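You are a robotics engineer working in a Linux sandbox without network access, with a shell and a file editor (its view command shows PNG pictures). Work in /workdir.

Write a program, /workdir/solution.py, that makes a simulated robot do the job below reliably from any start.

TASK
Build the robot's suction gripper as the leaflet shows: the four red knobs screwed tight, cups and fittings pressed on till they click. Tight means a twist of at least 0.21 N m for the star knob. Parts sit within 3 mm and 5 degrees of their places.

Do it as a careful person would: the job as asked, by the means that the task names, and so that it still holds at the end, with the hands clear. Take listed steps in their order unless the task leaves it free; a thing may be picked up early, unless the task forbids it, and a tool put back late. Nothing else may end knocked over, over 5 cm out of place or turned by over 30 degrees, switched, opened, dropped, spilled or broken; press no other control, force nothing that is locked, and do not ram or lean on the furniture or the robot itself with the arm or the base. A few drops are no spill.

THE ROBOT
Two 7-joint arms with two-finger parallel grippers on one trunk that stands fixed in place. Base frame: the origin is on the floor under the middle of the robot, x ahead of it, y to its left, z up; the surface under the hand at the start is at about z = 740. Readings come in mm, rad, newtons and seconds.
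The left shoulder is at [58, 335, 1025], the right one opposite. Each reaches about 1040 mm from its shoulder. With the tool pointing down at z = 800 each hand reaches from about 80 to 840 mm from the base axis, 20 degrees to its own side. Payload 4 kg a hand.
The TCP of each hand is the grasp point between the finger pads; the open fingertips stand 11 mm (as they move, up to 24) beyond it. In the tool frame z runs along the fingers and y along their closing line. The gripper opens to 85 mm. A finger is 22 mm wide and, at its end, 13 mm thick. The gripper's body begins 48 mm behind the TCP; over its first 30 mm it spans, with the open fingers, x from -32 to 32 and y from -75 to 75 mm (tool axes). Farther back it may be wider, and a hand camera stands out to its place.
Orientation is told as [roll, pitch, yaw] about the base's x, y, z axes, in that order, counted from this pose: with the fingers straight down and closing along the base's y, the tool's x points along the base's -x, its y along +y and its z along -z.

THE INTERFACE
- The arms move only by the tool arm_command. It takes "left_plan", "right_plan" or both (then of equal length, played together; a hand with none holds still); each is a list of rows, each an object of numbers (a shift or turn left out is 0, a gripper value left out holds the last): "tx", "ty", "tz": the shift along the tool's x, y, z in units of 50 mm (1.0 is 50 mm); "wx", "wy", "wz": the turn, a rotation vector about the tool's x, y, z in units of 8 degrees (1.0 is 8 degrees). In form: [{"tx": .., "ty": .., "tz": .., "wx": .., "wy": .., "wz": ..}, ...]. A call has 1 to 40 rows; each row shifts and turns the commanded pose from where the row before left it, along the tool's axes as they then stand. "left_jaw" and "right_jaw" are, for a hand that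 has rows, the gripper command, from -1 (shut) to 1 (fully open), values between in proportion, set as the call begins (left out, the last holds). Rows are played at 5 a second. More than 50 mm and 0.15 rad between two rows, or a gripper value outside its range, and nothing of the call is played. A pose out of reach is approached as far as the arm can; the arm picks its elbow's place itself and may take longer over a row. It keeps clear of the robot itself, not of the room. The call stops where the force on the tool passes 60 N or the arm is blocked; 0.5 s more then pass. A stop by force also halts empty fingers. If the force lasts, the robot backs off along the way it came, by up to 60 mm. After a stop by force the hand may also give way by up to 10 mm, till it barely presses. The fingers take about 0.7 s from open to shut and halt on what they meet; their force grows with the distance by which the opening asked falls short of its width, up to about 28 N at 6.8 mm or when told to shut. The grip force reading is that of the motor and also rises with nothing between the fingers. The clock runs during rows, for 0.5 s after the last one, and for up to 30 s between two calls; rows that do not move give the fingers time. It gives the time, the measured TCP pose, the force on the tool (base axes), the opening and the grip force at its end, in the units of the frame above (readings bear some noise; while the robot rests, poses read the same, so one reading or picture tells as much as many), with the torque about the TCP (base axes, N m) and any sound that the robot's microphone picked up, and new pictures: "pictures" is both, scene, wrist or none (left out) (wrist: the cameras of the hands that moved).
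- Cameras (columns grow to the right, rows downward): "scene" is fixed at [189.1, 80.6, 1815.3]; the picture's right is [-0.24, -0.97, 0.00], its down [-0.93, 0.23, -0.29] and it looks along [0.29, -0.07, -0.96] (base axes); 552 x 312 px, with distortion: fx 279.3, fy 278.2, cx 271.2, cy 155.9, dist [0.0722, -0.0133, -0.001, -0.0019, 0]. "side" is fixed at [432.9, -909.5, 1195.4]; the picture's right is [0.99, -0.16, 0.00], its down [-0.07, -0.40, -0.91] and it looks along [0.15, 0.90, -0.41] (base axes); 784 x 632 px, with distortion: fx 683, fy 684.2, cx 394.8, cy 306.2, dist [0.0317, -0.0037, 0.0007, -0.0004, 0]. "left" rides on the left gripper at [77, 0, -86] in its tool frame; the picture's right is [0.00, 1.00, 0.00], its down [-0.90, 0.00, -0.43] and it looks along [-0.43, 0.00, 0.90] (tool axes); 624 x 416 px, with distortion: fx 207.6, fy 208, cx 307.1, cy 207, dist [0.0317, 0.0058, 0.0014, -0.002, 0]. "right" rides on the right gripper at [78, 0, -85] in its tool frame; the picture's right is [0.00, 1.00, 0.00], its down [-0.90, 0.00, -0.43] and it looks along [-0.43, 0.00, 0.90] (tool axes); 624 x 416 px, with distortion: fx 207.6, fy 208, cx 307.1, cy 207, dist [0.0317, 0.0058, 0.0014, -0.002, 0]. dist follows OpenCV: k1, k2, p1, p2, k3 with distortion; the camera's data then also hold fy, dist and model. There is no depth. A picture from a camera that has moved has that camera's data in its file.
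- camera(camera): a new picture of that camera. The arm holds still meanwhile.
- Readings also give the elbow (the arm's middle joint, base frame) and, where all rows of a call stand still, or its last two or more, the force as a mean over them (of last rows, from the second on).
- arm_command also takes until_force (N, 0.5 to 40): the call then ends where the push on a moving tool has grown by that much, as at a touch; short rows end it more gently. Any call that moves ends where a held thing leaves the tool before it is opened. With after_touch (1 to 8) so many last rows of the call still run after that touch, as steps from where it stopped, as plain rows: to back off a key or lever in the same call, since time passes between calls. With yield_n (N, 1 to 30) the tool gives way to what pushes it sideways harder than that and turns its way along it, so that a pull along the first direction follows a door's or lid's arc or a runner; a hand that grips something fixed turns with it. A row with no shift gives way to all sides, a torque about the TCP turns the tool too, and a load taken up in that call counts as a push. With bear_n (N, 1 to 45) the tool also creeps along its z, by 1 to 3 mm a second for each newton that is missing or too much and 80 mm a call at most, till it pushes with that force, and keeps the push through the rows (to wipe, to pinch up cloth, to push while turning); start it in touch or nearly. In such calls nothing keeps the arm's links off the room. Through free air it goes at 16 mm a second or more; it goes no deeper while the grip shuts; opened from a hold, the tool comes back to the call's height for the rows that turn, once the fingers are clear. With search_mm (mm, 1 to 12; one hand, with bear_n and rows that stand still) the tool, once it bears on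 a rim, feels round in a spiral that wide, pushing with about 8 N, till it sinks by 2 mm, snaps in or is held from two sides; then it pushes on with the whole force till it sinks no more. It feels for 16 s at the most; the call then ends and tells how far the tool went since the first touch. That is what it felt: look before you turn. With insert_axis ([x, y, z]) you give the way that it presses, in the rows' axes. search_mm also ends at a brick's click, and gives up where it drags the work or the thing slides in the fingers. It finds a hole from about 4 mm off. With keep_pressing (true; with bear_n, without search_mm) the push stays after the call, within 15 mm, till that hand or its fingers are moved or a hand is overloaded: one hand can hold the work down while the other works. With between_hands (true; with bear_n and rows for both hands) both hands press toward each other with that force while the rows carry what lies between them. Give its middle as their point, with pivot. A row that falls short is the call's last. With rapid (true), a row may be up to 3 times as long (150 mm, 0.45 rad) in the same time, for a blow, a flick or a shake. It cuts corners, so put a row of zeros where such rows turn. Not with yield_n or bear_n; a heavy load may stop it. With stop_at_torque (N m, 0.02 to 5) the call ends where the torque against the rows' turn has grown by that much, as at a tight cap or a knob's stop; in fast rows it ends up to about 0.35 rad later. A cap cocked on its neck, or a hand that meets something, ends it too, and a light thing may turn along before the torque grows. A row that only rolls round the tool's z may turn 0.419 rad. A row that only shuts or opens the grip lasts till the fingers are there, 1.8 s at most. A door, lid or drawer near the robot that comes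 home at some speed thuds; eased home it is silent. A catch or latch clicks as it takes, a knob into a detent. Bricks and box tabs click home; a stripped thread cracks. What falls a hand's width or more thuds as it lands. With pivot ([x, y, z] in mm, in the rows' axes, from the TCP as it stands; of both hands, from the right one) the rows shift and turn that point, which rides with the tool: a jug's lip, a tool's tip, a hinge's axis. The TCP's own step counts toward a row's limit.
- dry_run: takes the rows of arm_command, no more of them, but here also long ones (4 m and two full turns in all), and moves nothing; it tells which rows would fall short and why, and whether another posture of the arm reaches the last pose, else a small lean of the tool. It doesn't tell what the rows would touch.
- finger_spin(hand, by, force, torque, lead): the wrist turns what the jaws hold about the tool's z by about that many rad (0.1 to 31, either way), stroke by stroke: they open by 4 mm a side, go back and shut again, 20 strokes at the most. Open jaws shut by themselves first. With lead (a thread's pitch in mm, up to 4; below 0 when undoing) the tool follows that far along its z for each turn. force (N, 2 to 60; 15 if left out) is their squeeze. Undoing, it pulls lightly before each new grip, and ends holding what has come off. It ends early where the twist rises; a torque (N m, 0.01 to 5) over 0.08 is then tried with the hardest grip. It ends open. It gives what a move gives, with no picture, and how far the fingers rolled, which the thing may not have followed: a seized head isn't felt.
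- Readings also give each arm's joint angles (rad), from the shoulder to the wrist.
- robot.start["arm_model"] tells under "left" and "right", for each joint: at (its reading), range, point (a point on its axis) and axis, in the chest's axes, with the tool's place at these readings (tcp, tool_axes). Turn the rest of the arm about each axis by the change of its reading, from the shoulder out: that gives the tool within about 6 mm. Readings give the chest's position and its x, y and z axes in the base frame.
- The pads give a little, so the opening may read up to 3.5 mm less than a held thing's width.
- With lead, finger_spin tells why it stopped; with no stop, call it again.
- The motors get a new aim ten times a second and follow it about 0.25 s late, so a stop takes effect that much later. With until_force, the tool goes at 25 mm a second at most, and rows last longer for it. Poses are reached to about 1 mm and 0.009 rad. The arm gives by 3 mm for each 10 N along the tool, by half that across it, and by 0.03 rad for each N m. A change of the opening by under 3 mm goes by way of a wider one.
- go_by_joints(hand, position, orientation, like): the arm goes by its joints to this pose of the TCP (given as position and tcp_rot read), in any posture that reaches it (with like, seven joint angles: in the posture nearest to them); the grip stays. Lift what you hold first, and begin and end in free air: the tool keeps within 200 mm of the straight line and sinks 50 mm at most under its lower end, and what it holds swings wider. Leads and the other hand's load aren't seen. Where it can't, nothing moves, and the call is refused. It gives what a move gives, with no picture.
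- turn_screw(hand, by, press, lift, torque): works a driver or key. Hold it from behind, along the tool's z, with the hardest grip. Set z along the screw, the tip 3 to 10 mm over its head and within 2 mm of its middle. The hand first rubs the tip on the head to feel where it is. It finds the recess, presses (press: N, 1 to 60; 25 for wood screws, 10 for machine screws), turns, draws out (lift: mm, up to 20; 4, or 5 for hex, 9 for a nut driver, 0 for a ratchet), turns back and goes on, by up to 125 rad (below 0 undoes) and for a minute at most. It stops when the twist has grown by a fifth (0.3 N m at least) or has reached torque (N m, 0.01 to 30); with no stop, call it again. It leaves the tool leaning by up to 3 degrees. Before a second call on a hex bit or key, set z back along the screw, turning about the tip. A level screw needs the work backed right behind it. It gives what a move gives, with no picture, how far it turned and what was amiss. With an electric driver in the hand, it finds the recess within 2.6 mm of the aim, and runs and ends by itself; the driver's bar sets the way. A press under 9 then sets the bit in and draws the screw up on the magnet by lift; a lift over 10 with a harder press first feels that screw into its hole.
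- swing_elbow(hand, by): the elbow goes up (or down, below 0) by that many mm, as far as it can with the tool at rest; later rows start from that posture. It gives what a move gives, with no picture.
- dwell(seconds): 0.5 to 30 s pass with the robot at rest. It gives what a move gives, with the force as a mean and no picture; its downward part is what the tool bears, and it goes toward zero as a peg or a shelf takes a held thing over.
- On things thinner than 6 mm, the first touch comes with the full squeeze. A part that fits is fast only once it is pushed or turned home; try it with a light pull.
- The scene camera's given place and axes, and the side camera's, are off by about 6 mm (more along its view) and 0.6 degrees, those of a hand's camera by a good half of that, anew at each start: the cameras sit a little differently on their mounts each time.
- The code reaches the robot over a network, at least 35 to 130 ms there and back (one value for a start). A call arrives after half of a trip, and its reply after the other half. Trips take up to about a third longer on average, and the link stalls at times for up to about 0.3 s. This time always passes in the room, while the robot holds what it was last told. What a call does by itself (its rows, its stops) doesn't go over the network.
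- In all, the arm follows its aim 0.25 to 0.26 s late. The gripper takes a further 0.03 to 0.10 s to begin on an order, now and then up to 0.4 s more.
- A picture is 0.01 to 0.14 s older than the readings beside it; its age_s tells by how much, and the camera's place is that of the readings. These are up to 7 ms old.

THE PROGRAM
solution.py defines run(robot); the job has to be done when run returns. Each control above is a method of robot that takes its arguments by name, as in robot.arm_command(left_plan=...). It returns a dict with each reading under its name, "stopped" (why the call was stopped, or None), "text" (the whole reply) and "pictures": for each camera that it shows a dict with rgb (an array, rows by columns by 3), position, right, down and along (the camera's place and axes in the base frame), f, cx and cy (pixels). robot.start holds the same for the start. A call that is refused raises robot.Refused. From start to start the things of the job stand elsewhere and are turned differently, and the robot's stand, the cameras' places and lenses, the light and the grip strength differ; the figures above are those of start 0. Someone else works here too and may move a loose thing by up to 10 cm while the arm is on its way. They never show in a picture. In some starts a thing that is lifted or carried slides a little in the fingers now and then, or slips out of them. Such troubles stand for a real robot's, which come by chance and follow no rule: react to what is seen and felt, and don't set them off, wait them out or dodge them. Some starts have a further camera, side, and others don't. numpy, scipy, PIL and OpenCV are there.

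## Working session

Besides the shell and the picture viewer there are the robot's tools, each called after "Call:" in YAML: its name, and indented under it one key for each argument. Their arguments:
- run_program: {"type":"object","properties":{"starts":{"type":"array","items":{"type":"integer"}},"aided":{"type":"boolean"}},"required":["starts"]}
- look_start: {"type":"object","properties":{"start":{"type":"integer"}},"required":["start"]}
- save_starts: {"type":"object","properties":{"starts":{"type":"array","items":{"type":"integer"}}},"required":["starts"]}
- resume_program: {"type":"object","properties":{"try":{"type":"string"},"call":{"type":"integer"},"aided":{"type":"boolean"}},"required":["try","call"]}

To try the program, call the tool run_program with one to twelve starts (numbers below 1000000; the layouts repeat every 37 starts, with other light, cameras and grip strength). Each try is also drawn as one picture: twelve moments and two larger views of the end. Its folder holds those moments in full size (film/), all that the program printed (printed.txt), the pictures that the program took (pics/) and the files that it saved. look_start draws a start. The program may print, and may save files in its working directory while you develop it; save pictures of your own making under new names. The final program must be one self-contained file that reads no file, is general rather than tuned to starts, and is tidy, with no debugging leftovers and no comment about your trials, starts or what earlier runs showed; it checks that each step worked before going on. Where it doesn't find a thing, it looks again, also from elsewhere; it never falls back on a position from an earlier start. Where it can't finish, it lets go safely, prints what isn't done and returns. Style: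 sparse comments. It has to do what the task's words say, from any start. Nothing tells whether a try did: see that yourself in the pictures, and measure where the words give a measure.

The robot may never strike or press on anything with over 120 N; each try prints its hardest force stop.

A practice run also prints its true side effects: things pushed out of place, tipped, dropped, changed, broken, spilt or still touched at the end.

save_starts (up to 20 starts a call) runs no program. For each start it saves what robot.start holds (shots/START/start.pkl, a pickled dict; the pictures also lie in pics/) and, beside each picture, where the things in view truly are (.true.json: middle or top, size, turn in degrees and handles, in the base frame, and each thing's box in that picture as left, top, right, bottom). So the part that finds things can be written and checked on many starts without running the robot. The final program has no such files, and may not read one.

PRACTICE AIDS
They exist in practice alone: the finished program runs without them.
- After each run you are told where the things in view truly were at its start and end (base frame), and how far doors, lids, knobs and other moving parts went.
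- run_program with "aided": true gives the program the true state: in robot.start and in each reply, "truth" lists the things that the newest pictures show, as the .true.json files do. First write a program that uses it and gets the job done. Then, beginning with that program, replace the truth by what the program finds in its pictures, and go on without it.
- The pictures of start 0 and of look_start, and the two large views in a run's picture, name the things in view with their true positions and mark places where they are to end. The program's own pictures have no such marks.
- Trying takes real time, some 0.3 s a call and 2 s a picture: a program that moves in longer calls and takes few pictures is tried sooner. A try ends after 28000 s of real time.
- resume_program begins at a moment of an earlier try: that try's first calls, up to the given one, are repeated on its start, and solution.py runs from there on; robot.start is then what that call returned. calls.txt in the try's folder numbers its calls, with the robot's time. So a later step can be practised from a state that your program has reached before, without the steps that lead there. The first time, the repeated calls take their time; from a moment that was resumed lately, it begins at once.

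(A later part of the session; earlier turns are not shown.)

```bash
cd /workdir; cat src/c_cam.py src/e_arm.py
```

```text
# ---------------------------------------------------------------- pictures

class View:
    """A picture with its camera. A hand's camera is placed from the tool's pose and its mount."""

    def __init__(self, picture, arm=None):
        self.rgb = np.ascontiguousarray(picture["rgb"])
        self.focal = np.array([picture["f"], picture.get("fy", picture["f"])])
        self.centre = np.array([picture["cx"], picture["cy"]])
        self.dist = np.array(picture.get("dist", np.zeros(5)), float)
        axes = np.array([picture[k] for k in ("right", "down", "along")], float).T
        self.given = frame(picture["position"], turn(turn_vector(axes)))
        self.arm = arm
        if arm:
            self.tool, self.opening = arm.pose, arm.opening

    @property
    def pose(self):
        return self.tool @ self.arm.mount if self.arm else self.given

    def project(self, points, pose=None):
        local = apply(inverse(self.pose if pose is None else pose), points)
        depth = np.maximum(local[..., 2], 1.0)
        x, y = local[..., 0] / depth, local[..., 1] / depth
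        k1, k2, p1, p2, k3 = self.dist
        r2 = np.minimum(x * x + y * y, 4.0)
        gain = 1 + r2 * (k1 + r2 * (k2 + r2 * k3))
        u = x * gain + 2 * p1 * x * y + p2 * (r2 + 2 * x * x)
        v = y * gain + 2 * p2 * x * y + p1 * (r2 + 2 * y * y)
        return np.clip(np.stack([u, v], -1) * self.focal + self.centre, -9e3, 9e3)

    def shows(self, point):
        local = apply(inverse(self.pose), point)
        pixel = self.project(point)
        return length(local[:2]) < 1.9 * local[2] and (pixel > 0).all() and (pixel < self.rgb.shape[1::-1]).all()

    def onto(self, pixel, z):
        """The point at height z that a pixel shows."""
        normal = (np.asarray(pixel, float) - self.centre) / self.focal
        ray = cv2.undistortPoints(normal.reshape(1, 1, 2), np.eye(3), self.dist).ravel()
        pose = self.pose
        ray = pose[:3, :3] @ np.append(ray, 1)
        return pose[:3, 3] + ray * (z - pose[2, 3]) / min(ray[2], -0.05)

    def sample(self, image, points):
        pixels = self.project(points).astype(np.float32)
        return cv2.remap(image, pixels[..., 0], pixels[..., 1], cv2.INTER_LINEAR)

    def table_and_dark(self):
        image = cv2.GaussianBlur(self.rgb, (0, 0), 1).astype(np.float32) + 2
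        value = image.mean(2)
        bright = value > cv2.threshold(value.astype(np.uint8), 0, 1, cv2.THRESH_OTSU)[0]
        tint = image / value[..., None]
        value /= np.median(value[bright])
        table = (length(tint - np.median(tint[bright], 0)) < 0.07) & (value > 0.6)
        return table.astype(np.float32), (~table & (value > 0.22) & (value < 0.8)).astype(np.float32)


def spot_plate(views):
    """The rough pose of the hub: a dark square with table all round it."""
    xs, ys = np.arange(0, 1100, 5.0), np.arange(-1000, 1000, 5.0)
    grid = np.stack(np.broadcast_arrays(xs[:, None], ys, TABLE + PLATE_TOP), -1)
    light = sum(view.sample(np.subtract(*view.table_and_dark()), grid) for view in views)
    x, y = np.mgrid[-180:181:5, -180:181:5]

    def mean_over(mask):
        return cv2.filter2D(light, -1, mask / mask.sum())

    found = []
    for yaw in np.radians(np.arange(-45, 45, 3)):
        a, b = x * np.cos(yaw) + y * np.sin(yaw), y * np.cos(yaw) - x * np.sin(yaw)
        out = np.maximum(abs(a), abs(b))
        sides = [mean_over((out > 98) & (out < 128) & (side == out)) for side in (a, -a, b, -b)]
        score = (np.mean(sides, 0) + np.min(sides, 0)) / 2 - mean_over(out < 92)
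        i, j = np.unravel_index(score.argmax(), score.shape)
        found.append((score[i, j], xs[i], ys[j], yaw))
    score, x, y, yaw = max(found)
    return frame((x, y, TABLE), turn_z(yaw)) if score > 1.5 else None


def plate_outline(eye):
    """Points on the plate's outline as seen from eye, and their outward normals (hub frame)."""
    points, normals = [], []
    for side in range(4):
        normal = heading(side * np.pi / 2)
        if abs(eye @ normal - PLATE_HALF - 5) < 12:
            continue
        z = PLATE_UNDER if eye @ normal > PLATE_HALF else PLATE_TOP
        for along in np.linspace(-80, 80, 41):
            points.append(normal * PLATE_HALF + np.cross(UP, normal) * along + UP * z)
            normals.append(normal)
    return np.array(points), np.array(normals)


def find_edges(view, pose, points, normals, reach):
    """Where the picture steps from plate to table near these points, with the step's direction."""
    pixels = view.project(points, pose)
    along = view.project(points + np.cross(normals, UP), pose) - pixels
    along /= length(along)[:, None] + 1e-9
    across = along[:, ::-1] * [1, -1]
    across *= np.sign(((view.project(points + normals, pose) - pixels) * across).sum(1))[:, None]
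    steps = np.arange(-reach - 3, reach + 3.01, 0.25)
    grey = view.rgb.mean(2)
    spots = pixels[:, None] + steps[:, None] * across[:, None]
    profile = np.mean([map_coordinates(grey, (spots + k * along[:, None]).T[::-1], order=1, cval=np.nan).T
                       for k in (-1, 0, 1)], 0)
    slope = np.nan_to_num(profile[:, 6:] - profile[:, :-6])
    rows = np.arange(len(slope))
    peak = slope[:, 9:-9].argmax(1) + 9
    near = np.arange(-6, 7)
    weight = slope[rows[:, None], peak[:, None] + near]
    weight = np.maximum(weight - slope[rows, peak][:, None] / 2, 0) + 1e-9
    offset = steps[peak + 3] + weight @ near / weight.sum(1) / 4
    inner, outer = profile[rows, peak - 6], profile[rows, peak + 12]
    good = np.isfinite(profile).all(1) & (inner > 0.2 * outer) & (inner < 0.8 * outer) & (outer > 50)
    return points[good], (pixels + offset[:, None] * across)[good], across[good]


def calibrate(hub, views):
    """Fits the hub's pose and the hand cameras' mounts to the plate's edges in all the views."""
    arms = sorted({view.arm for view in views}, key=lambda arm: arm.name)

    def unpack(x):
        mounts = {arm: arm.given_mount @ frame(d[:3], turn(d[3:] / 100))
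                  for arm, d in zip(arms, x[3:].reshape(-1, 6))}
        return hub @ frame((x[0], x[1], 0), turn_z(x[2] / 100)), mounts

    def misses(x, edges):
        place, mounts = unpack(x)
        return np.concatenate(
            [((view.project(points, inverse(place) @ view.tool @ mounts[view.arm]) - pixels) * across).sum(1)
             for view, (points, pixels, across) in zip(views, edges)]
            + [x[3:] * np.tile([0.14] * 3 + [0.8] * 3, len(arms))])

    x = np.zeros(3 + 6 * len(arms))
    for reach in (20, 12, 6, 3, 2, 2):
        place, mounts = unpack(x)
        poses = [inverse(place) @ view.tool @ mounts[view.arm] for view in views]
        edges = [find_edges(view, pose, *plate_outline(pose[:3, 3]), reach) for view, pose in zip(views, poses)]
        fit = least_squares(misses, x, loss="soft_l1", f_scale=0.2, args=(edges,))
        x = fit.x
    if (abs(fit.fun) < 0.5).sum() < 35 * len(views):
        return None
    place, mounts = unpack(x)
    for arm in arms:
        arm.mount = mounts[arm]
    return place


def face_filter_side(hub, views):
    """Turns the hub's frame so that its x points to the large brass pin."""
    def brass(pose):
        top = apply(pose, [[(60 + x, y, PLATE_TOP + 9) for x in (-3, 0, 3) for y in (-3, 0, 3)]])
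        colours = np.array([view.sample(view.rgb, top).mean((0, 1)) for view in views]) + 10
        return np.mean(np.log(colours[:, 0] / colours[:, 2]))

    return max((hub @ frame(axes=turn_z(k * np.pi / 2)) for k in range(4)), key=brass)


# ---------------------------------------------------------------- arms

class Link:
    """Calls to the robot; keeps the last readings and the sounds heard."""

    def __init__(self, robot):
        self.robot, self.state, self.sounds = robot, robot.start, []

    def call(self, control, **arguments):
        try:
            reply = getattr(self.robot, control)(**arguments)
        except self.robot.Refused as refusal:
            raise Trouble(f"{control} was refused: {refusal}")
        if "left_position" in reply:
            self.state = reply
        self.sounds += [line for line in reply["text"].splitlines() if line.startswith("heard")]
        return reply

    def latched(self):
        """Whether a part was heard to snap in and not to pop out again."""
        return sum(line.count("snap") + line.count("click") - line.count("pop") for line in self.sounds) > 0


class Arm:
    REACH = 726.0

    def __init__(self, link, name):
        self.link, self.name = link, name
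        self.side = 1 if name == "left" else -1
        model = link.state["arm_model"][name]
        chest = frame(link.state["chest position"], np.array(link.state["chest axes"]).T)
        self.shoulder = apply(chest, model["point"][1])
        self.wrist_length = length(np.subtract(model["point"][5], model["tcp"]))
        self.aim = self.pose
        self.given_mount = self.mount = inverse(self.pose) @ View(link.state["pictures"][name]).given
        self.parked, self.lens = False, None

    def read(self, what):
        return np.array(self.link.state[f"{self.name}_{what}"], float)

    @property
    def pose(self):
        return frame(self.read("position"), Rotation.from_euler("xyz", self.read("tcp_rot")).as_matrix() @ TOOL_DOWN)

    @property
    def opening(self):
        return float(self.read("grip_width"))

    def spare_reach(self, poses):
        wrist = poses[..., :3, 3] - poses[..., :3, 2] * self.wrist_length
        distance = length(wrist - self.shoulder)
        return np.minimum(self.REACH - distance, distance - 272)

    def easy_yaw(self, position):
        """The yaw at which the last joint is in the middle of its range."""
        return bearing(position - self.shoulder) + self.side * 3.0

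    def twist(self, poses):
        return wrap(yaw_of(poses) - self.easy_yaw(poses[..., :3, 3]))

    def within_reach(self, pose):
        """The pose, drawn towards the shoulder until it can be reached."""
        inward = -heading(bearing(pose[:3, 3] - self.shoulder))
        for _ in range(80):
            if self.spare_reach(pose) > 0:
                break
            pose = shifted(pose, inward * 10)
        return pose

    def path(self, goals, step=40, swing=0.13, first=None):
        """Poses from the present aim through the goals; the yaw goes the way round that the wrist allows."""
        poses = [self.aim if first is None else first]
        joint = -self.side * self.read("joint angles")[6] if first is None else 0
        twist = joint + wrap(self.twist(poses[0]) - joint)
        for goal in goals:
            start = poses[-1]
            (yaw0, lean0), (yaw1, lean1) = yaw_and_lean(start[:3, :3]), yaw_and_lean(goal[:3, :3])
            way = goal[:3, 3] - start[:3, 3]
            drift = wrap(self.easy_yaw(goal[:3, 3]) - self.easy_yaw(start[:3, 3]))
            spin = wrap(yaw1 - yaw0)
            if abs(spin) > 0.3 or length(way) > 150:
                spin = self.twist(goal) - twist + drift
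            twist += spin - drift
            count = int(max(length(way) / step, (abs(spin) + length(lean1 - lean0)) / swing) + 0.999) or 1
            poses += [frame(start[:3, 3] + way * f, tool_axes(yaw0 + spin * f, lean0 + (lean1 - lean0) * f))
                      for f in np.arange(1, count + 1) / count]
            if goal is not goals[-1] and 15 < step < 50:
                poses.append(poses[-1])
        return poses

    @staticmethod
    def rows(poses):
        steps = [inverse(a) @ b for a, b in zip(poses, poses[1:])]
        return [dict(zip(("tx", "ty", "tz", "wx", "wy", "wz"),
                         map(float, (*s[:3, 3] / 50, *np.degrees(turn_vector(s[:3, :3])) / 8)))) for s in steps]

    def can_follow(self, goals):
        for coarse in (1, 2, 4, 8):
            rows = self.rows(self.path(goals, 120 * coarse, 0.35 * coarse))
            if len(rows) <= 40:
                break
        try:
            return "every row is in reach" in self.link.call("dry_run", **{f"{self.name}_plan": rows})["text"]
        except Trouble:
            return False

    def play(self, rows, opening=None, **options):
        self.parked = False
        if opening is not None:
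            options[f"{self.name}_jaw"] = float(np.clip(opening / 42.5 - 1, -1, 1))
        return self.link.call("arm_command", **{f"{self.name}_plan": rows}, **options)

    def move(self, *goals, step=40, opening=None, **options):
        """Goes through the goals; tells whether it got to the last one."""
        poses = self.path(goals, step)
        for first in range(0, len(poses) - 1, 40):
            stretch = poses[first:first + 41]
            reply = self.play(self.rows(stretch), opening, **options)
            if reply["stopped"] and "as was asked" in reply["stopped"]:
                origin, way = stretch[-2][:3, 3], stretch[-1][:3, 3] - stretch[-2][:3, 3]
                way /= length(way) + 1e-9
                self.aim = frame(origin + way * (way @ (self.pose[:3, 3] - origin)), stretch[-1][:3, :3])
                return False
            if reply["stopped"] or length(self.pose[:3, 3] - stretch[-1][:3, 3]) > 25 or "as far as" in reply["text"]:
                self.aim = self.pose
                return False
            self.aim = stretch[-1]
        return True

    def set_jaws(self, opening):
        self.play([{}], opening)
        return self.opening

    def look(self):
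        reply = self.play([{}, {}], pictures="wrist")
        self.aim = self.pose
        return View(reply["pictures"][self.name], self)

    def rest_pose(self):
        spot = np.array([*self.shoulder[:2], TABLE + 350]) + heading(self.side * 0.75) * 440
        return frame(spot, tool_axes(self.easy_yaw(spot) - self.side))

    def unwind(self):
        """At the rest pose, brings joints that have wandered far back to a plain posture."""
        joints = self.read("joint angles")
        if abs(joints[[0, 2, 4]]).max() > 1.9 or joints[[1, 5]].min() < 0:
            self.link.call("go_by_joints", hand=self.name, position=self.read("position").tolist(),
                           orientation=self.read("tcp_rot").tolist(), like=[self.side * 0.75, 0.4, 0, 1.4, 0, 1.4, self.side])
            self.aim = self.pose

    def shift(self, way, force=6, step=10):
        """Moves straight until the tool meets something; tells whether it went all the way."""
        return self.move(shifted(self.aim, way), step=step, until_force=force)

    def bear(self, rows, **options):
        reply = self.play(rows, **options)
        self.aim = self.pose
        return reply
```

```bash
cd /workdir; cat src/d_see.py
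```

```text
# ---------------------------------------------------------------- recognising parts

NEUTRALS = ("grey", "pale", "white", "dark", "glossy", "steel")
WARM = ("brass", "yellow", "orange")


def alike(colour):
    """The colours that can be mistaken for this one."""
    if colour in ("white", "pale"):
        return ("grey", "white", "glossy", "steel")
    return NEUTRALS if colour in NEUTRALS else WARM if colour in WARM else (colour,)


def ramp(value, middle, half):
    return np.clip((value - middle) / (2 * half) + 0.5, 0, 1)


def colour_maps(rgb, tint):
    """How much each pixel looks like each colour of the parts, judged against the table's own colour."""
    image = cv2.GaussianBlur(rgb.astype(np.float32), (0, 0), 0.6) + 4
    warm = np.log(image[..., 0] / image[..., 1]) - tint[0]
    cool = np.log(image[..., 2] / image[..., 1]) - tint[1]
    strength, hue = np.hypot(warm, cool), np.degrees(np.arctan2(-cool, warm))
    value = image.mean(2)
    table = ((strength < 0.055) & (value > 35)).astype(np.float32)
    level = np.median(value[table > 0]) if table.any() else 150.0
    value /= (cv2.GaussianBlur(value * table, (0, 0), 14) + level * 0.03) / (cv2.GaussianBlur(table, (0, 0), 14) + 0.03)

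    def vivid(middle, spread, least):
        return ramp(strength, least, 0.12) * ramp(spread - abs((hue - middle + 180) % 360 - 180), 0, 4) * ramp(value, 0.16, 0.05)

    plain = 1 - ramp(strength, 0.28, 0.06)
    neutral = ramp(cool - warm, 0.085, 0.04) * plain
    glossy = np.maximum(neutral, 1 - ramp(value, 0.3, 0.08))
    return {"red": vivid(-3, 20, 0.29), "orange": vivid(37, 19, 0.36), "yellow": vivid(82, 14, 0.45),
            "brass": vivid(68, 22, 0.2), "green": vivid(168, 25, 0.29), "blue": vivid(-125, 22, 0.34),
            "grey": neutral * ramp(value, 0.25, 0.06), "pale": neutral * ramp(value, 0.72, 0.08),
            "white": plain * np.maximum(ramp(cool - warm, 0.055, 0.03) * ramp(value, 0.62, 0.1), ramp(value, 1.2, 0.08)),
            "glossy": glossy, "dark": glossy * (1 - ramp(value, 0.62, 0.12)),
            "shade": 1 - ramp(value, 0.16, 0.05), "table": (1 - ramp(strength, 0.06, 0.02)) * ramp(value, 0.35, 0.1)}


def table_tint(views, hub):
    spots = apply(hub, [[(x, y, 0) for x in range(-180, 150, 8) for y in range(-500, 500, 8)]])
    colours = np.vstack([view.sample(view.rgb, spots)[0] for view in views]) + 4.0
    tints = np.log(colours[:, ::2] / colours[:, 1:2])[colours.mean(1) > 70]
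    blueness = tints[:, 1] - tints[:, 0]
    return np.median(tints[abs(blueness - np.percentile(blueness, 25)) < 0.04], 0)


def fill_hull(image, pixels, value=1):
    hull = cv2.convexHull(np.round(pixels * 16).astype(np.int32))
    cv2.fillConvexPoly(image, hull, value, shift=4)


def grow(mask, pixels):
    return cv2.dilate(mask, cv2.getStructuringElement(cv2.MORPH_ELLIPSE, (2 * pixels + 1,) * 2))


def silhouette(view, bodies):
    mask = np.zeros(view.rgb.shape[:2], np.uint8)
    for solid, place in bodies:
        fill_outline(view, mask, apply(place, solid.corners))
    return mask


def fill_outline(view, mask, points):
    if np.ptp(points, axis=0).max() > 100 and len(points) <= 40:
        corners = points[::max(len(points) // 8, 1)]
        points = np.vstack([points] + [np.linspace(a, b, 40) for a, b in itertools.combinations(corners, 2)])
    local = apply(inverse(view.pose), points)
    points = points[length(local[:, :2]) < 2.6 * local[:, 2]]
    if len(points) > 2:
        fill_hull(mask, view.project(points))


def hand_silhouette(view):
    mask = np.zeros(view.rgb.shape[:2], np.uint8)
    star = np.vstack([np.eye(3), -np.eye(3)])
    for piece, mirror in itertools.product(hand_pieces(view.opening)[:5], (1, -1)):
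        points = (piece[:, None, :3] + piece[:, None, 3:] * star * 1.2).reshape(-1, 3) * [1, mirror, 1]
        fill_outline(view, mask, apply(view.tool, points))
    return grow(mask, 3)


class Window:
    """The patch of a picture round a part, in which poses of that part are scored."""

    def __init__(self, view, kind, pose, unknown, margin=14):
        self.view, self.kind, self.camera, self.margin = view, kind, view.pose, margin
        self.colours = sorted({solid.colour for solid in SHAPES[kind]} - {"steel"})
        self.corners = np.vstack([solid.corners for solid in SHAPES[kind]])
        self.cuts = np.cumsum([len(solid.corners) for solid in SHAPES[kind]])[:-1]
        pixels = view.project(apply(pose, self.corners))
        self.grain = length(apply(pose, MIDDLES[kind]) - self.camera[:3, 3]) / view.focal[0]
        self.origin = np.clip(pixels.min(0) - margin / self.grain - 3, -60, 900)
        size = np.clip(pixels.max(0) + margin / self.grain + 3 - self.origin, 8, 500)
        self.zoom = min(5.0, 190 / np.sqrt(size.prod()))
        warp = np.column_stack([np.eye(2) / self.zoom, self.origin])
        size = tuple(int(n) for n in size * self.zoom)

        def cut(image):
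            return cv2.warpAffine(image.astype(np.float32), warp, size, flags=cv2.INTER_LINEAR | cv2.WARP_INVERSE_MAP)

        self.known = np.array([cut(unknown(colour) == 0) for colour in self.colours])
        self.likeness = np.array([cut(view.maps[colour]) for colour in self.colours]) * self.known
        self.known[[colour not in NEUTRALS for colour in self.colours]] *= 1 - cut(view.maps["shade"])
        self.gain = 2 * self.likeness - self.known

    def paint(self, pose):
        labels = np.zeros(self.known.shape[1:], np.uint8)
        pixels = (self.view.project(apply(pose, self.corners), self.camera) - self.origin) * self.zoom
        eye = apply(inverse(pose), self.camera[:3, 3])[2]
        pieces = sorted(zip(SHAPES[self.kind], np.split(pixels, self.cuts)), key=lambda p: -abs(p[0].pose[2, 3] - eye))
        for solid, points in pieces:
            fill_hull(labels, points, 99 if solid.colour == "steel" else self.colours.index(solid.colour) + 1)
        return labels

    def score(self, pose):
        labels = self.paint(pose)
        return sum(gain[labels == k + 1].sum() for k, gain in enumerate(self.gain)) / self.zoom ** 2

    def judge(self, pose):
        """How well the pose fits (0 to 1), what share of the part is in sight, and on how many pixels."""
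        labels = self.paint(pose)
        painted = (labels > 0).astype(np.uint8)
        band = grow(painted, int(max(5 / self.grain, 3) * self.zoom)) > grow(painted, int(self.zoom))
        hits = sum(like[labels == k + 1].sum() for k, like in enumerate(self.likeness))
        seen = sum(known[labels == k + 1].sum() for k, known in enumerate(self.known))
        main = self.colours.index("grey" if self.kind == "boom" else KEY_COLOUR[self.kind])
        whole = ((labels > 0) & (labels < 99)).sum()
        return hits / (seen + self.likeness[main][band].sum() + 1), seen / (whole + 1), seen / self.zoom ** 2


def slid(part, before, hidden, after):
    """Whether a part that stood at its pose in the first picture has moved in the fingers by the second."""
    outline = silhouette(before, part.bodies())
    rows, columns = np.nonzero(cv2.erode(outline, np.ones((3, 5), np.uint8)) > hidden)
    if len(rows) < 100:
        return False
    if part.kind in ("knob", "cup"):  # too plain to be matched: only their far rim tells
        rim = np.roll(outline, -7, 0) > np.roll(outline, 7, 0)
        rim &= abs(np.arange(rim.shape[1]) - columns.mean()) < 1.3 * columns.std()
        change = (after.maps[KEY_COLOUR[part.kind]] - before.maps[KEY_COLOUR[part.kind]])[rim].astype(float)
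        debug("slid", part.kind, change.mean() * 14)
        return abs(change.mean()) * 14 > 2 and hidden[rim].mean() < 0.1
    first, second = (cv2.GaussianBlur(np.log(view.rgb + 12.0), (0, 0), 0.8) for view in (before, after))
    first = first[rows, columns]
    y, x = (rows - rows.mean()) / 30, (columns - columns.mean()) / 30
    shading = np.stack([y ** i * x ** j for i in range(4) for j in range(3 - i // 2)], 1)

    def misfit(shift):
        moved = np.stack([map_coordinates(second[..., k], (rows + shift, columns), order=1, mode="nearest") for k in range(3)], 1)
        terms = np.hstack([moved, shading])
        return np.sqrt(np.mean((terms @ np.linalg.lstsq(terms, first, rcond=None)[0] - first) ** 2))

    shifts = np.arange(-12, 12.1, 0.5)
    misfits = np.array([misfit(shift) for shift in shifts])
    debug("slid", part.kind, len(rows), shifts[misfits.argmin()], np.round(misfits[[24, misfits.argmin(), 20, 28, 12, 36]] * 100, 1))
    return abs(shifts[misfits.argmin()]) > (1.2 if misfit(0) > 1.15 * misfits.min() else 3)


def nudged(kind, pose, motion):
    """The pose after a shift and a turn about the part's middle (six numbers, base axes)."""
    middle, spin = apply(pose, MIDDLES[kind]), turn(motion[3:])
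    return frame(middle + motion[:3] + spin @ (pose[:3, 3] - middle), spin @ pose[:3, :3])


def table_motions(kind, pose):
    arm = {"boom": 35, "ejector": 20}.get(kind, 10)
    turns = int(kind not in ROUND or abs(pose[2, 2]) < 0.97)
    rolls = int(kind == "knob" and abs(pose[2, 2]) < 0.97)
    return np.array([[1, 0, 0, 0, 0, 0], [0, 1, 0, 0, 0, 0]] + [[0, 0, 0, 0, 0, 1 / arm]] * turns
                    + [[0, 0, 0, *pose[:3, 2] / arm]] * rolls)


def refine(windows, pose, motions, step=4.0, finest=0.1):
    kind = windows[0].kind

    def cost(x):
        if abs(x).max() > windows[0].margin:
            return 1e9
        return -sum(window.score(nudged(kind, pose, x @ motions)) for window in windows)

    x = np.zeros(len(motions))
    for size in (step, step / 3):
        simplex = np.vstack([x, x + np.eye(len(x)) * size])
        fit = minimize(cost, x, method="Nelder-Mead",
                       options=dict(initial_simplex=simplex, xatol=finest, fatol=1e10, maxfev=60 * len(x)))
        x = fit.x
    return -fit.fun, nudged(kind, pose, x @ motions)


def best_rest(windows, spot, spills, level, tries=2):
    """The best fitting resting pose of a part whose key colour is seen near a spot."""
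    kind = windows[0].kind
    found = []
    for spill in spills:
        lying = Rotation.from_euler("xy", spill, degrees=True).as_matrix()
        plain = kind in ROUND and abs(lying[2, 2]) > 0.97
        span = np.pi / 3 if kind == "knob" and abs(lying[2, 2]) > 0.97 else 2 * np.pi
        yaws = [0] if plain else np.arange(0, span, np.pi / 12 if kind in ("boom", "knob") else np.pi / 8)
        poses = [resting(kind, turn_z(yaw) @ lying, *spot[:2], level) for yaw in yaws]
        best = np.argmax([sum(window.score(pose) for window in windows) for pose in poses])
        starts = (poses[best:] + poses[:best])[::max(len(poses) // tries, 4)]
        found += [refine(windows, pose, table_motions(kind, pose), finest=0.3) for pose in starts]
    return max(found, key=lambda item: item[0])


class World:
    """What is known of the table: the hub, the leaflet and the parts."""

    def __init__(self, hub):
        self.hub, self.parts, self.tints = hub, [], {}
        self.leaflet, self.last_seen = None, {}

    def local(self, point):
        return apply(inverse(self.hub), point)

    def leaflet_bodies(self):
        if self.leaflet is None:
            return []
        leaning = self.leaflet @ frame(axes=turn([0, 0.5, 0]))
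        return [(LEAFLET_BOARD, leaning), (LEAFLET_STAND, leaning), (LEAFLET_FOOT, self.leaflet)]

    def bodies(self, *without):
        return ([(solid, self.hub) for solid in HUB_TOP + HUB_FOOT] + self.leaflet_bodies()
                + [body for part in self.parts if part not in without for body in part.bodies()])

    def loose(self, kind=None):
        return [part for part in self.parts if not part.mounted and kind in (None, part.kind)]

    def on_table(self, point, margin=0.0):
        x, y, _ = self.local(point).T
        free = (x > TABLE_NEAR + margin) & (x < TABLE_FAR - margin) & (abs(y) < TABLE_SIDE - margin)
        if self.leaflet is not None:
            x, y, _ = apply(inverse(self.leaflet), point).T
            free &= (x < -margin) | (abs(y) > LEAFLET_HALF + 6 + margin)
        return free

    def prepare(self, view):
        view.maps = {colour: image.astype(np.float16) for colour, image in colour_maps(view.rgb, self.tints[view.arm]).items()}
        view.hand = hand_silhouette(view)
        top = np.zeros_like(view.hand)
        fill_outline(view, top, apply(self.hub, [(x, y, 0) for x in (TABLE_NEAR + 4, TABLE_FAR)
                                                 for y in (4 - TABLE_SIDE, TABLE_SIDE - 4)]))
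        view.off_table = grow(1 - top, 2)
        return view

    def find_leaflet(self, views):
        """Finds the leaflet by its foot: a long straight edge on the table that all the views agree on."""
        xs, ys = np.arange(100, 460, 2.0), np.arange(-560, 561, 2.0)
        grid = apply(self.hub, np.stack(np.broadcast_arrays(xs[:, None], ys, 0.0), -1))
        edges = seen = 0.0
        for view in views:
            clear = cv2.erode(view.sample(1.0 - view.hand, grid), np.ones((5, 5))) > 0.99
            light = cv2.blur(view.sample(np.log(view.rgb.mean(2) + 8), grid), (7, 1))
            edges, seen = edges + np.minimum(abs(cv2.Sobel(light, -1, 0, 1)), 0.5) * clear, seen + clear
        edges = np.minimum(cv2.blur(edges / (seen + 0.3), (1, 3)), 0.25)
        x, y = np.mgrid[-130:131:2, -260:261:2]
        found = []
        for yaw in np.radians(np.arange(-25, 25.1, 0.75)):
            a, b = x * np.cos(yaw) + y * np.sin(yaw), abs(y * np.cos(yaw) - x * np.sin(yaw))
            line = (abs(a) < 4) & (b < LEAFLET_HALF + 30)
            weights = line * np.sign(LEAFLET_HALF - b) - 0.2 * ((abs(a + 22) < 10) & (b < LEAFLET_HALF))
            score = cv2.filter2D(edges, -1, weights / line.sum(), borderType=cv2.BORDER_CONSTANT)
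            score[xs < 140] = -9
            i, j = np.unravel_index(score.argmax(), score.shape)
            found.append((score[i, j], xs[i], ys[j], yaw))
        score, x, y, yaw = max(found)
        debug("leaflet", score)
        self.leaflet = self.hub @ frame((x, y, 0), turn_z(yaw))

    def masks(self, view, spot, without=None):
        """For each colour, the pixels that say nothing about a part at this spot."""
        eye, above = view.pose[:3, 3], spot[2] > TABLE + PLATE_TOP
        front, behind = [], [(solid, self.hub) for solid in HUB_FOOT]
        (behind if above else front).extend((solid, self.hub) for solid in HUB_TOP)
        for part in self.parts:
            if part is not without and (length(part.middle - spot) < 220):
                nearer = part.mounted or length(part.middle - eye) < length(spot - eye)
                (front if nearer and not above else behind).extend(part.bodies())
        hidden = view.hand | grow(silhouette(view, front), 2)
        backdrop = view.off_table | silhouette(view, self.leaflet_bodies())

        def unknown(colour):
            mask = grow(silhouette(view, [body for body in behind if body[0].colour in alike(colour)]), 2)
            return hidden | mask | (backdrop if colour in NEUTRALS else 0)

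        return unknown

    def window(self, view, part, margin=14):
        return Window(view, part.kind, part.pose, self.masks(view, part.middle, part), margin)

    def sightings(self, view, kind):
        """Where the picture has a patch of this kind's key colour that nothing known explains, and on what level."""
        colour = KEY_COLOUR[kind]
        known = [body for part in self.parts for body in part.bodies()] + self.leaflet_bodies()
        known += [(solid, self.hub) for solid in HUB_TOP + HUB_FOOT if solid.colour in alike(colour)]
        taken = view.hand | grow(silhouette(view, known), 2) | (view.off_table if colour in NEUTRALS else 0)
        patches = ((view.maps[colour] > 0.5) & (taken == 0)).astype(np.uint8)
        _, _, stats, centres = cv2.connectedComponentsWithStats(cv2.morphologyEx(patches, cv2.MORPH_CLOSE, np.ones((3, 3))))
        for pixels, centre in sorted(zip(stats[1:, 4], map(tuple, centres[1:])), reverse=True)[:12]:
            on_plate = abs(self.local(view.onto(centre, TABLE + PLATE_TOP))[:2]).max() < PLATE_HALF - 4
            level = TABLE + PLATE_TOP * on_plate
            spot = view.onto(centre, level + MIDDLES[kind][2] * (1.7 if kind == "sensor" else 1.2))
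            area = pixels * (length(spot - view.pose[:3, 3]) / view.focal[0]) ** 2
            if pixels >= 10 and area > (500 if kind == "boom" else 70) and self.on_table(spot):
                yield spot, level

    def missing(self):
        return [kind for kind, count in COUNTS.items() if sum(part.kind == kind for part in self.parts) < count]

    def weigh(self, view, part):
        """Fits the part to a picture and keeps the best pose so far; returns the evidence that it is there."""
        if not view.shows(part.middle):
            return 0.0
        window = self.window(view, part)
        before, share, pixels = window.judge(part.pose)
        if pixels < 20 or share < 0.15:
            return 0.0
        _, pose = refine([window], part.pose, table_motions(part.kind, part.pose), step=2.5, finest=0.2)
        if part.kind in OBLONG:
            pose = max(pose, nudged(part.kind, pose, np.append(0 * UP, np.pi * UP)), key=window.score)
        match, fitted_share, _ = window.judge(pose)
        if match > 0.55 and fitted_share > share / 2:
            share, sureness = fitted_share, match ** 2 * min(fitted_share, 0.9) ** 2 / window.grain
            if sureness > part.sureness or (before < 0.7 * match and sureness > 0.2):
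                part.pose, part.sureness = pose, sureness
        elif fitted_share <= share / 2:
            match = before
        return (match - 0.45) * share ** 2 / window.grain

    def discover(self, views, spills=False):
        """Adds missing parts that the pictures agree on."""
        for kind in sorted(self.missing(), key=list(KEY_COLOUR).index):
            found = []
            for view in views:
                for spot, level in self.sightings(view, kind):
                    if any(length((part.middle - spot)[:2]) < (45 if kind == "boom" else 16) for _, part in found):
                        continue
                    guess = resting(kind, np.eye(3), *spot[:2], level)
                    window = Window(view, kind, guess, self.masks(view, spot), 62 if kind == "boom" else 30)
                    part = Part(kind, best_rest([window], spot, [(0, 0)] + SPILLS[kind] * spills, level)[1])
                    part.examined = not spills
                    if self.weigh(view, part) > 0 and part.sureness:
                        nearest = sorted(views, key=lambda v: length(v.pose[:3, 3] - spot) + 1e3 * (not v.shows(spot)))
                        found.append((sum(self.weigh(other, part) for other in nearest[:6]), part))
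            for evidence, part in sorted(found, key=lambda item: -item[0]):
                others = [body for other in self.loose() for body in other.bodies()]
                if evidence > 0.01 and kind in self.missing() and distances([part.middle], others)[0] > 4:
                    self.parts.append(part)
                    if len(views) != 16 and len(views) != 11: debug("PRINT found", part.kind, self.local(part.middle), "%.2f" % evidence)

    def revise(self, view):
        """Corrects the loose parts near the camera and forgets those that are no longer there."""
        for part in self.loose():
            if length(part.middle - view.pose[:3, 3]) < 330 and self.weigh(view, part) < -0.06:
                self.forget(part, part.middle)

    def forget(self, part, spot):
        self.parts.remove(part)
        debug("PRINT forget", part.kind, self.local(part.middle))
        self.last_seen[part.kind] = spot

    def confirm(self, view, part):
        """Fits a part afresh from close by, in case it was moved or mistaken."""
        if part.upright:
            wide = self.window(view, part, 62 if part.kind == "boom" else 30)
            part.pose = best_rest([wide], part.middle, [(0, 0)], part.level)[1]
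        part.sureness = 0
        self.weigh(view, part)
        match, share, _ = self.window(view, part).judge(part.pose)
        debug("confirm", part.kind, "%.2f %.2f" % (match, share))
        if share > 0.3 and match < 0.5:
            self.forget(part, part.middle)
        elif share > 0.6 and match < 0.8 and part.kind in ("knob", "cup") and part.failures % 2 == 0:
            part.examined = False

    def settle(self, part, views):
        """Finds from several pictures how a part lies: flat in one of its usual ways, or propped on something."""
        windows = [self.window(view, part, 40 if part.kind == "boom" else 24) for view in views]
        score, pose = best_rest(windows, part.middle, [(0, 0)], part.level)
        spilt = best_rest(windows, part.middle, SPILLS[part.kind], part.level, tries=6)
        doubt = 0.04 + 0.3 * (1 - max(window.judge(pose)[1] for window in windows))
        score, pose = spilt if spilt[0] > score + doubt * abs(score) else (score, pose)
        propped = refine(windows, pose, np.diag([1, 1, 1, 0.05, 0.05, 0.05]))
        debug("settle", part.kind, score, spilt[0], propped[0], pose[2, :3], propped[1][2, :3], [np.round(w.judge(pose), 2) for w in windows])
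        part.pose = propped[1] if propped[0] > score + (0.16 + doubt) * abs(score) else pose
        part.sureness, part.examined = 0.4, True
        if max(match * (share > 0.15) for match, share, _ in (window.judge(part.pose) for window in windows)) < 0.5:
            self.forget(part, part.middle)
```

```bash
cd /workdir; cat src/f_plan.py
```

```text
# ---------------------------------------------------------------- planning

Plan = namedtuple("Plan", "cost arm part hold width opening skew way_out place")
Stroke = namedtuple("Stroke", "plan poses")

# For a grip from above: the width, the height at which the pads meet the part, and how far behind the fingertips.
GRIPS = {"boom": (22, 13, 5), "knob": (27, 15, 7), "cup": (39.5, 29, 18), "filter": (28, 21, 12),
         "ejector": (24, 21, 10), "silencer": (17, 27, 12), "sensor": (19, 32, 13)}
ALONG = {"boom": (-27, -8, 12), "ejector": (0, -14, 14)}
LYING = {"knob": 90, "cup": 60, "silencer": 91.5, "sensor": 92.5}
MOST_TWIST, MOST_LEAN, STROKE = 2.45, 1.24, 4 * np.pi / 3
YAWS = np.array([frame(axes=turn_z(k * np.pi / 12)) for k in range(24)])
RISE = UP * np.array([0, 10, 20, 32, 45, 60, 80])[:, None]


class Slot:
    """Where a part belongs: on the hub or on another slot's part. It first touches entry mm higher."""

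    def __init__(self, kind, base, position, entry, yaw=0.0):
        self.kind, self.base, self.entry, self.part = kind, base, entry, None
        self.offset = frame(position, turn_z(yaw))

    @property
    def pose(self):
        base = self.base
        if isinstance(base, Slot):
            base = base.part.pose if base.part else base.pose
        return base @ self.offset

    def bodies(self):
        return [(solid, self.pose) for solid in SHAPES[self.kind]]


def leaflet_steps(hub):
    booms = [Slot("boom", hub, heading(a) * (STUD_RADIUS + 37) + UP * PLATE_TOP, 24, a) for a in DIAGONALS]
    knobs = [Slot("knob", hub, heading(a) * STUD_RADIUS + UP * 82, 2) for a in DIAGONALS]
    cups = [Slot("cup", boom, (38, 0, 21), 10) for boom in booms]
    ejector = Slot("ejector", hub, (0, 0, PLATE_TOP), 9, -np.pi / 2)
    return booms + knobs + cups + [Slot("filter", hub, (60, 0, PLATE_TOP), 11), ejector,
                                   Slot("silencer", ejector, (18, 0, 31), 10), Slot("sensor", hub, (-60, 0, PLATE_TOP), 10)]


def make_holds(width, facings, pitches, contacts, offsets):
    """Poses of the tool in a part's frame: every facing, pitch, point of contact and place of that on the pads."""
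    axes = facings[:, None, :3, :3] @ turn(np.outer(pitches, [0, 1, 0])) @ TOOL_DOWN
    on_pad = np.array([(side, 0, fingertip(width) - depth) for side, depth in offsets])
    holds = np.tile(np.eye(4), (len(facings), len(pitches), len(contacts), len(offsets), 1, 1))
    holds[..., :3, :3] = axes[:, :, None, None]
    holds[..., :3, 3] = np.array(contacts, float)[:, None] - np.einsum("fpij,oj->fpoi", axes, on_pad)[:, :, None]
    return holds.reshape(-1, 4, 4)


def faces(kind):
    """The ways to clasp a part: width, frames whose y is the closing line, and points of contact."""
    width = GRIPS[kind][0]
    if kind == "boom":
        return [(width, YAWS[::12], [(x, 0, z) for x in (-46, -25, 0, 25, 46) for z in (5, 11)]),
                (16, frame(axes=turn([np.pi / 2, 0, 0])) @ YAWS[::12], [(x, y, 8) for x in (-40, -15, 10) for y in (-5, 5)])]
    if kind == "ejector":
        return [(width, YAWS[::12], [(x, 0, z) for x in (-22, 0, 22) for z in (7, 15, 24)]),
                (60, YAWS[6::12], [(0, y, z) for y in (-4, 4) for z in (10, 20)])]
    heights = {"knob": (13, 17), "cup": (29,), "filter": (9, 21, 37), "silencer": (9, 20, 32), "sensor": (10, 24, 39)}
    return [(width, YAWS, [(0, 0, z) for z in heights[kind]])]


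def swept_hand(width, opening):
    shut = hand_balls(width)
    return np.vstack([hand_balls(opening), shut[shut[:, 2] > 10]])


def least_gap(poses, ways, balls, bodies, cap=8.0):
    """The least gap over each pose shifted by each of the ways."""
    moved = np.repeat(np.reshape(poses, (-1, 1, 4, 4)), np.shape(ways)[-2], 1)
    moved[..., :3, 3] += ways
    return gaps(moved, balls, bodies, cap).reshape(moved.shape[:2]).min(1)


def backwards(poses, distances):
    return -poses[..., None, :3, 2] * np.array(distances)[:, None]


def lean_of(poses):
    return np.arccos(np.clip(-poses[..., 2, 2], -1, 1))


def strain(arm, poses, wanted_twist=0.0):
    """How awkward poses are for an arm; infinite where it cannot take them."""
    spare, twist = arm.spare_reach(poses), arm.twist(poses)
    cost = 0.25 * (twist - wanted_twist) ** 2 + np.clip(1 - spare / 25, 0, 1) * 2
    return np.where((spare > 0) & (abs(twist) < MOST_TWIST) & (lean_of(poses) < MOST_LEAN), cost, np.inf)


def crowding(gap):
    return np.where(gap > 2.5, np.maximum(7 - gap, 0) * 0.5, np.inf)


def direct_plans(part, slot, arms, bodies):
    """Ways to take an upright part from above straight to its slot, the best first."""
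    kind = part.kind
    if not part.upright or least_gap(part.pose, RISE[1:], part_balls(kind), bodies)[0] < 2.5:
        return []
    width, height, depth = GRIPS[kind]
    balls, symmetric, alongs = swept_hand(width, width + 14), kind not in OBLONG, ALONG.get(kind, [0])
    facings = YAWS[::1 if kind in ROUND else 2 if symmetric else 12]
    plans = []
    for pitch, along in itertools.product([0] if kind == "knob" else [0, -0.2, 0.2, -0.4, 0.4, -0.6, 0.6], alongs):
        if plans and min(plan.cost for plan in plans) < 2.5 + 6 * abs(pitch):
            break
        holds = make_holds(width, facings, [pitch], [(along, 0, height)], [(0, depth)])
        places = slot.pose @ (YAWS @ holds[0] if symmetric else holds)
        costs = []
        for poses, wanted in ((part.pose @ holds, 0.0), (places, STROKE / 2 * (kind == "knob"))):
            cost = np.array([strain(arm, poses, wanted) for arm in arms])
            usable = np.isfinite(cost).any(0)
            if usable.any():
                ways = np.concatenate([backwards(poses[usable], RISE[1:, 2]), np.tile(RISE, (usable.sum(), 1, 1))], 1)
                cost[:, usable] += crowding(least_gap(poses[usable], ways[:, -7 if pitch == 0 else 0:], balls, bodies))
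            costs.append(cost)
        if kind == "knob":
            costs[0] += 1.5 * (np.arange(len(holds)) % 2)
        for arm, pick, place in zip(arms, *costs):
            for i in np.argsort(pick)[:4]:
                j = place.argmin() if symmetric else i
                cost = pick[i] + place[j] + 6 * abs(pitch) + 0.6 * (along != alongs[0])
                if np.isfinite(cost):
                    plans.append(Plan(cost, arm, part, holds[i], width, width + 14, 0.0, 0 * UP, places[j] @ inverse(holds[i])))
    return sorted(plans, key=lambda plan: plan.cost)


def disorder(kind, axes):
    """How many times a part with these axes has to be turned over before it stands upright."""
    up = axes[..., 2, :3]
    return np.where(up[..., 2] > 0.9, 0, np.where((up[..., 2] < -0.6) | ((kind == "boom") & (abs(up[..., 1]) > 0.7)), 2, 1))


def grip_pose(part, hold, skew):
    """Where the tool grips; with a skew it is turned about the vertical, and the part turns as the jaws shut."""
    tool = part.pose @ hold
    contact = apply(tool, UP * 12)
    return frame(contact, turn_z(skew)) @ shifted(tool, -contact)


def loose_plans(part, arms, bodies):
    """Ways to take a part at any tilt of the hand, so that it can be set down nearer to upright, or else as it lies."""
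    now = disorder(part.kind, part.pose)
    return now and turning_plans(part, arms, bodies, now - 1) or turning_plans(part, arms, bodies, now)


def turning_plans(part, arms, bodies, goal):
    kind, options = part.kind, []
    lying = np.radians(LYING.get(kind, 90))
    offsets = [(0, 10), (0, 4), (-7, 4), (7, 4)]
    for width, facings, contacts in faces(kind):
        holds = make_holds(width, facings, np.radians(np.arange(-180, 180, 10)), contacts, offsets)
        base = np.tile([0, 0.5, 1, 1], len(holds) // 4) + 0.01 * length(holds[:, :3, 3] - MIDDLES[kind])
        facing = np.repeat(facings[:, :3, :3], len(holds) // len(facings), 0)
        for tilt, skew in itertools.product((0, lying, -lying, np.pi)[:(1, 3, 4)[goal]], (0, 0.45, -0.45) if kind == "boom" else (0,)):
            rests = turn([0, tilt, 0]) @ facing.transpose(0, 2, 1)
            poses = frame(axes=turn_z(skew)) @ shifted(part.pose, -part.middle) @ holds
            poses[:, :3, 3] += part.middle
            rest_lean = lean_of(rests @ holds[:, :3, :3])
            cost = base + 1.5 * (lean_of(poses) ** 2 + rest_lean ** 2) + 8 * abs(skew) + 10 * abs(poses[:, 2, 1])
            cost[(disorder(kind, rests) > goal) | (rest_lean > MOST_LEAN)] = np.inf
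            costs = np.array([cost + strain(arm, poses) for arm in arms])
            opening = width + 10 + 60 * abs(skew)
            balls, usable = swept_hand(width, opening), np.flatnonzero(np.isfinite(costs).any(0))
            for some in (balls[::9], balls[::2]):
                usable = usable[gaps(poses[usable], some, bodies, cap=3.0) > 2.5]
            options += [(cost[i], arm, holds[i], width, opening, skew, rests[i], balls)
                        for arm, cost in zip(arms, costs) for i in usable if np.isfinite(cost[i])]
    plans = []
    for cost, arm, hold, width, opening, skew, rest, balls in sorted(options, key=lambda option: option[0])[:300]:
        if len(plans) >= 6 and cost > min(plan.cost for plan in plans) + 0.5 or len(plans) >= 20:
            break
        tool, place = grip_pose(part, hold, skew), resting(kind, rest, 0, 0)
        cost += crowding(least_gap(tool, backwards(tool, (0, 12, 25, 45, 70)), balls, bodies)[0])
        if np.isfinite(cost) and gaps(place @ hold, balls, [])[0] > 3:
            way = way_out(part, hold, width, skew, arm, bodies)
            if way is not None:
                plans.append(Plan(float(cost), arm, part, hold, width, opening, skew, way, place))
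    return sorted(plans, key=lambda plan: plan.cost)


def loaded_hand(kind, hold, width):
    return np.vstack([hand_balls(width), part_balls(kind, inverse(hold))])


def way_out(part, hold, width, skew, arm, bodies):
    """The level shift that takes a held part to where it can be lifted."""
    balls = loaded_hand(part.kind, hold, width)
    tool = shifted(grip_pose(part, hold, skew), UP * 2.5)
    least = min(gaps(tool, balls, bodies)[0], 2.0) - 0.8
    if least_gap(tool, RISE[1:], balls, bodies)[0] > 3:
        return 0 * UP
    for far in (20, 35, 50, 70, 100):
        ways = YAWS[:, :3, 0] * far
        ends = np.array([shifted(tool, way) for way in ways])
        room = least_gap(ends, RISE[1:], balls, bodies, 10.0) + np.minimum(arm.spare_reach(ends), 0)
        for i in np.argsort(-room)[:6]:
            if room[i] > 7 and least_gap(tool, np.linspace(0 * UP, ways[i], 12), balls, bodies)[0] > least:
                return ways[i]
    return None


def rake_strokes(part, booms, arms, hub, bodies_without):
    """Ways to draw a part from under the plate with the side of a boom that is held by one end."""
    local = apply(inverse(hub), part.middle)
    axis = abs(local[:2]).argmax()
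    outward = hub[:3, axis] * np.sign(local[axis])
    need = PLATE_HALF + 30 - abs(local[axis])
    skin = apply(part.pose, SKINS[part.kind])
    options = []
    for end, pitch, facing in itertools.product((1, -1), (0, -0.25, 0.25, -0.5, 0.5, -0.75, 0.75), YAWS[::12]):
        hold = make_holds(22, facing[None], [pitch], [(44 * end, 0, 12)], [(0, 6)])[0]
        for angle, overlap, side in itertools.product(np.arange(-1.0, 1.01, 0.125), (14, 7), (1, -1)):
            push = turn_z(angle) @ outward
            ahead = np.cross(UP, push) * side
            back = ((skin - part.middle) @ push).min() - 11 - 3
            start = frame((*(part.middle + push * back - ahead * (55 - overlap))[:2], TABLE), turn_z(bearing(ahead * -end))) @ hold
            entry = next(far for far in range(20, 400, 10)
                         if abs(apply(inverse(hub), part.middle + push * back + ahead * (overlap - far))[:2]).max() > PLATE_HALF + 22)
            poses = np.array([shifted(start, -ahead * entry), start, shifted(start, push * (need / np.cos(angle) + 3))])
            for arm in arms:
                cost = strain(arm, poses).max() + 3 * angle ** 2 + 3 * abs(pitch) + (overlap < 10) + (end < 0)
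                if np.isfinite(cost):
                    options += [(cost + 0.15 * height, arm, hold, frame(UP * height) @ poses) for height in (4, 9, 14.5)]
    strokes, picks = [], {}
    for cost, arm, hold, poses in sorted(options, key=lambda option: option[0]):
        if (arm, id(hold)) not in picks:
            costs = [strain(arm, boom.pose @ hold)
                     + crowding(least_gap(boom.pose @ hold, RISE, swept_hand(22, 36), bodies_without(boom))[0])
                     + crowding(least_gap(boom.pose, RISE[1:], part_balls("boom"), bodies_without(boom))[0]) for boom in booms]
            picks[arm, id(hold)] = booms[np.argmin(costs)] if booms and np.isfinite(min(costs)) else None
        boom = picks[arm, id(hold)]
        if boom is None:
            continue
        bodies, balls = bodies_without(boom, part), loaded_hand("boom", hold, 22)
        first, start, last = poses[:, :3, 3]
        ways = np.vstack([np.linspace(first, start, 9), np.linspace(start, last, 6), first + RISE]) - start
        if (gaps(poses[1], balls, bodies, cap=4.0)[0] > 2.2 and least_gap(poses[1], ways, balls, bodies)[0] > 2.2
                and least_gap(poses[1], ways[:9], balls, part.bodies())[0] > 1.5
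                and least_gap(part.pose, UP * 9 + np.linspace(0 * UP, last - start, 5), part_balls(part.kind),
                              [body for body in bodies if body[0] not in HUB_TOP])[0] > 1):
            strokes.append(Stroke(Plan(cost, arm, boom, hold, 22, 36, 0.0, 0 * UP, resting("boom", np.eye(3), 0, 0)), poses))
            if len(strokes) == 4:
                break
    return strokes


def free_places(world, slots, arms, plan, slot, avoid):
    """Clear places, the nearest first, where a held part can be set down and later be taken to its slot."""
    arm, part, kind = plan.arm, plan.part, plan.part.kind
    bodies = world.bodies(part) + [body for later in slots if not later.part for body in later.bodies()]
    x, y = np.mgrid[TABLE_NEAR:TABLE_FAR:25, -TABLE_SIDE:TABLE_SIDE:25].reshape(2, -1)
    spots = apply(world.hub, np.stack([x, y, 0 * x + 12], 1))
    radius = length((SKINS[kind] - MIDDLES[kind])[:, :2]).max()
    room = distances(spots, bodies, cap=150.0) - radius
    usable = world.on_table(spots, radius + 35) & (room > 32) & (np.hypot(x, y) > 215 + radius)
    cost = length(spots - arm.pose[:3, 3]) + 0.4 * np.hypot(x, y) + 5 * np.maximum(60 - room, 0)
    for other in avoid:
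        cost += 1000 * (length(spots - other.middle) < 230 + radius)
    balls = swept_hand(plan.width, plan.opening)
    for spot in spots[usable][np.argsort(cost[usable])]:
        places = frame((*spot[:2], 0)) @ YAWS @ resting(kind, plan.place[:3, :3], 0, 0)
        tools = places @ plan.hold
        costs = strain(arm, tools) + 0.3 * wrap(yaw_of(tools) - yaw_of(arm.pose)) ** 2
        for i in np.argsort(costs)[:3]:
            ways = np.vstack([backwards(tools[i], (0, 25, 50)), RISE[2::2]])
            if costs[i] < 3.5 and least_gap(tools[i], ways, balls, bodies, 14.0)[0] >= min(gaps(tools[i], balls, [])[0], 12) - 0.1:
                if slot is None or disorder(kind, places[i]) or any(
                        other.cost < 9 for other in direct_plans(Part(kind, places[i]), slot, arms, world.bodies(part))):
                    yield places[i]
                    break


def routes(arm, goal, balls, bodies, hub):
    """Clear ways from the arm's aim to a goal, the lowest first: up, across and down."""
    start = arm.aim

    def gap(first, *goals):
        poses = np.array(arm.path(goals, 12, 0.1, first))
        return gaps(poses, balls, bodies).min() if arm.spare_reach(poses).min() > min(arm.spare_reach(start), 0) - 12 else -np.inf

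    leave, arrive = np.minimum(gaps([start, goal], balls, bodies), 3.5) - 1.5
    if gap(start, goal) > 14:
        yield [goal]
    middle = apply(inverse(hub), (start[:3, 3] + goal[:3, 3]) / 2)
    for lift, detour in itertools.product((0, 25, 50, 80, 120, 170, 230, 290), (False, True)):
        z = min(max(start[2, 3], goal[2, 3]) + lift, TABLE + 380)
        up, over = arm.within_reach(at_height(start, z)), arm.within_reach(at_height(goal, z))
        across = [over]
        if detour:
            spot = apply(hub, (middle[0] - 130, middle[1], z - TABLE))
            across.insert(0, arm.within_reach(frame(spot, tool_axes(arm.easy_yaw(spot) + (arm.twist(up) + arm.twist(over)) / 2))))
        if gap(up, *across) > 14 and gap(start, up) > leave and gap(over, goal) > arrive:
            yield [up, *across, goal]


def visibility(arm, poses, points, hub):
    """How well the hand's camera would show each point from each pose of the tool, from 0 to 1."""
    cameras = poses @ arm.mount
    local = (points - cameras[:, None, :3, 3]) @ cameras[:, :3, :3]
    u, v = np.moveaxis(arm.lens.project(local, np.eye(4)).astype(int), -1, 0)
    clear = grow(np.pad(arm.lens.hand, 1, constant_values=1), 18) == 0
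    seen = clear[np.clip(v, 0, len(clear) - 1), np.clip(u, 0, clear.shape[1] - 1)] & (local[..., 2] > 60)
    eyes, points = apply(inverse(hub), cameras[:, :3, 3])[:, None], apply(inverse(hub), points)
    for z in (PLATE_UNDER, PLATE_TOP):
        crossing = points + (eyes - points) * ((z - points[:, 2]) / (eyes[..., 2] - points[:, 2]))[..., None]
        seen &= (abs(crossing[..., :2]).max(-1) > PLATE_HALF + 2) | (points[:, 2] > z)
    return seen * np.clip(1.5 - length(local) / 380, 0.05, 1)


def viewpoints(arm, points, weights, world, random, earlier=None):
    """Poses of the tool with their worth for a look at the weighted points, from another side than an earlier eye."""
    count = 1500
    focus = points[random.choice(len(points), count, p=weights / weights.sum())]
    azimuth, zenith = random.uniform(-np.pi, np.pi, count), random.uniform(0.45, 1.15, count)
    outward = np.stack([np.cos(azimuth), np.sin(azimuth), 0 * azimuth], 1)
    sight = outward * np.sin(zenith)[:, None] + UP * np.cos(zenith)[:, None]
    lean = np.maximum(zenith - random.uniform(0.3, 0.9, count), 0)
    poses = np.tile(np.eye(4), (count, 1, 1))
    poses[:, :3, :3] = tool_axes((azimuth + np.pi + random.uniform(-0.9, 0.9, count))[:, None], np.cross(UP, outward) * lean[:, None])
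    poses[:, :3, 3] = focus + sight * random.uniform(160, 340, (count, 1)) - poses[:, :3, :3] @ arm.mount[:3, 3]
    worth = np.exp(-0.05 * strain(arm, poses) - 0.15 * lean - length(poses[:, :3, 3] - arm.aim[:3, 3]) / 4000)
    if earlier is not None:
        worth *= np.minimum(length(sight - (earlier - focus) / length(earlier - focus)[:, None]), 0.9) ** 2
    usable = np.flatnonzero(worth)[:400]
    usable = usable[gaps(poses[usable], hand_balls(85), world.bodies(), cap=25.0) > 22]
    chief = np.argsort(-weights)[:500]
    worth = worth[usable] * (visibility(arm, poses[usable], points[chief], world.hub) @ weights[chief])
    return [(worth[i], arm, poses[usable[i]]) for i in np.argsort(-worth)[:5] if worth[i] > 0]
```

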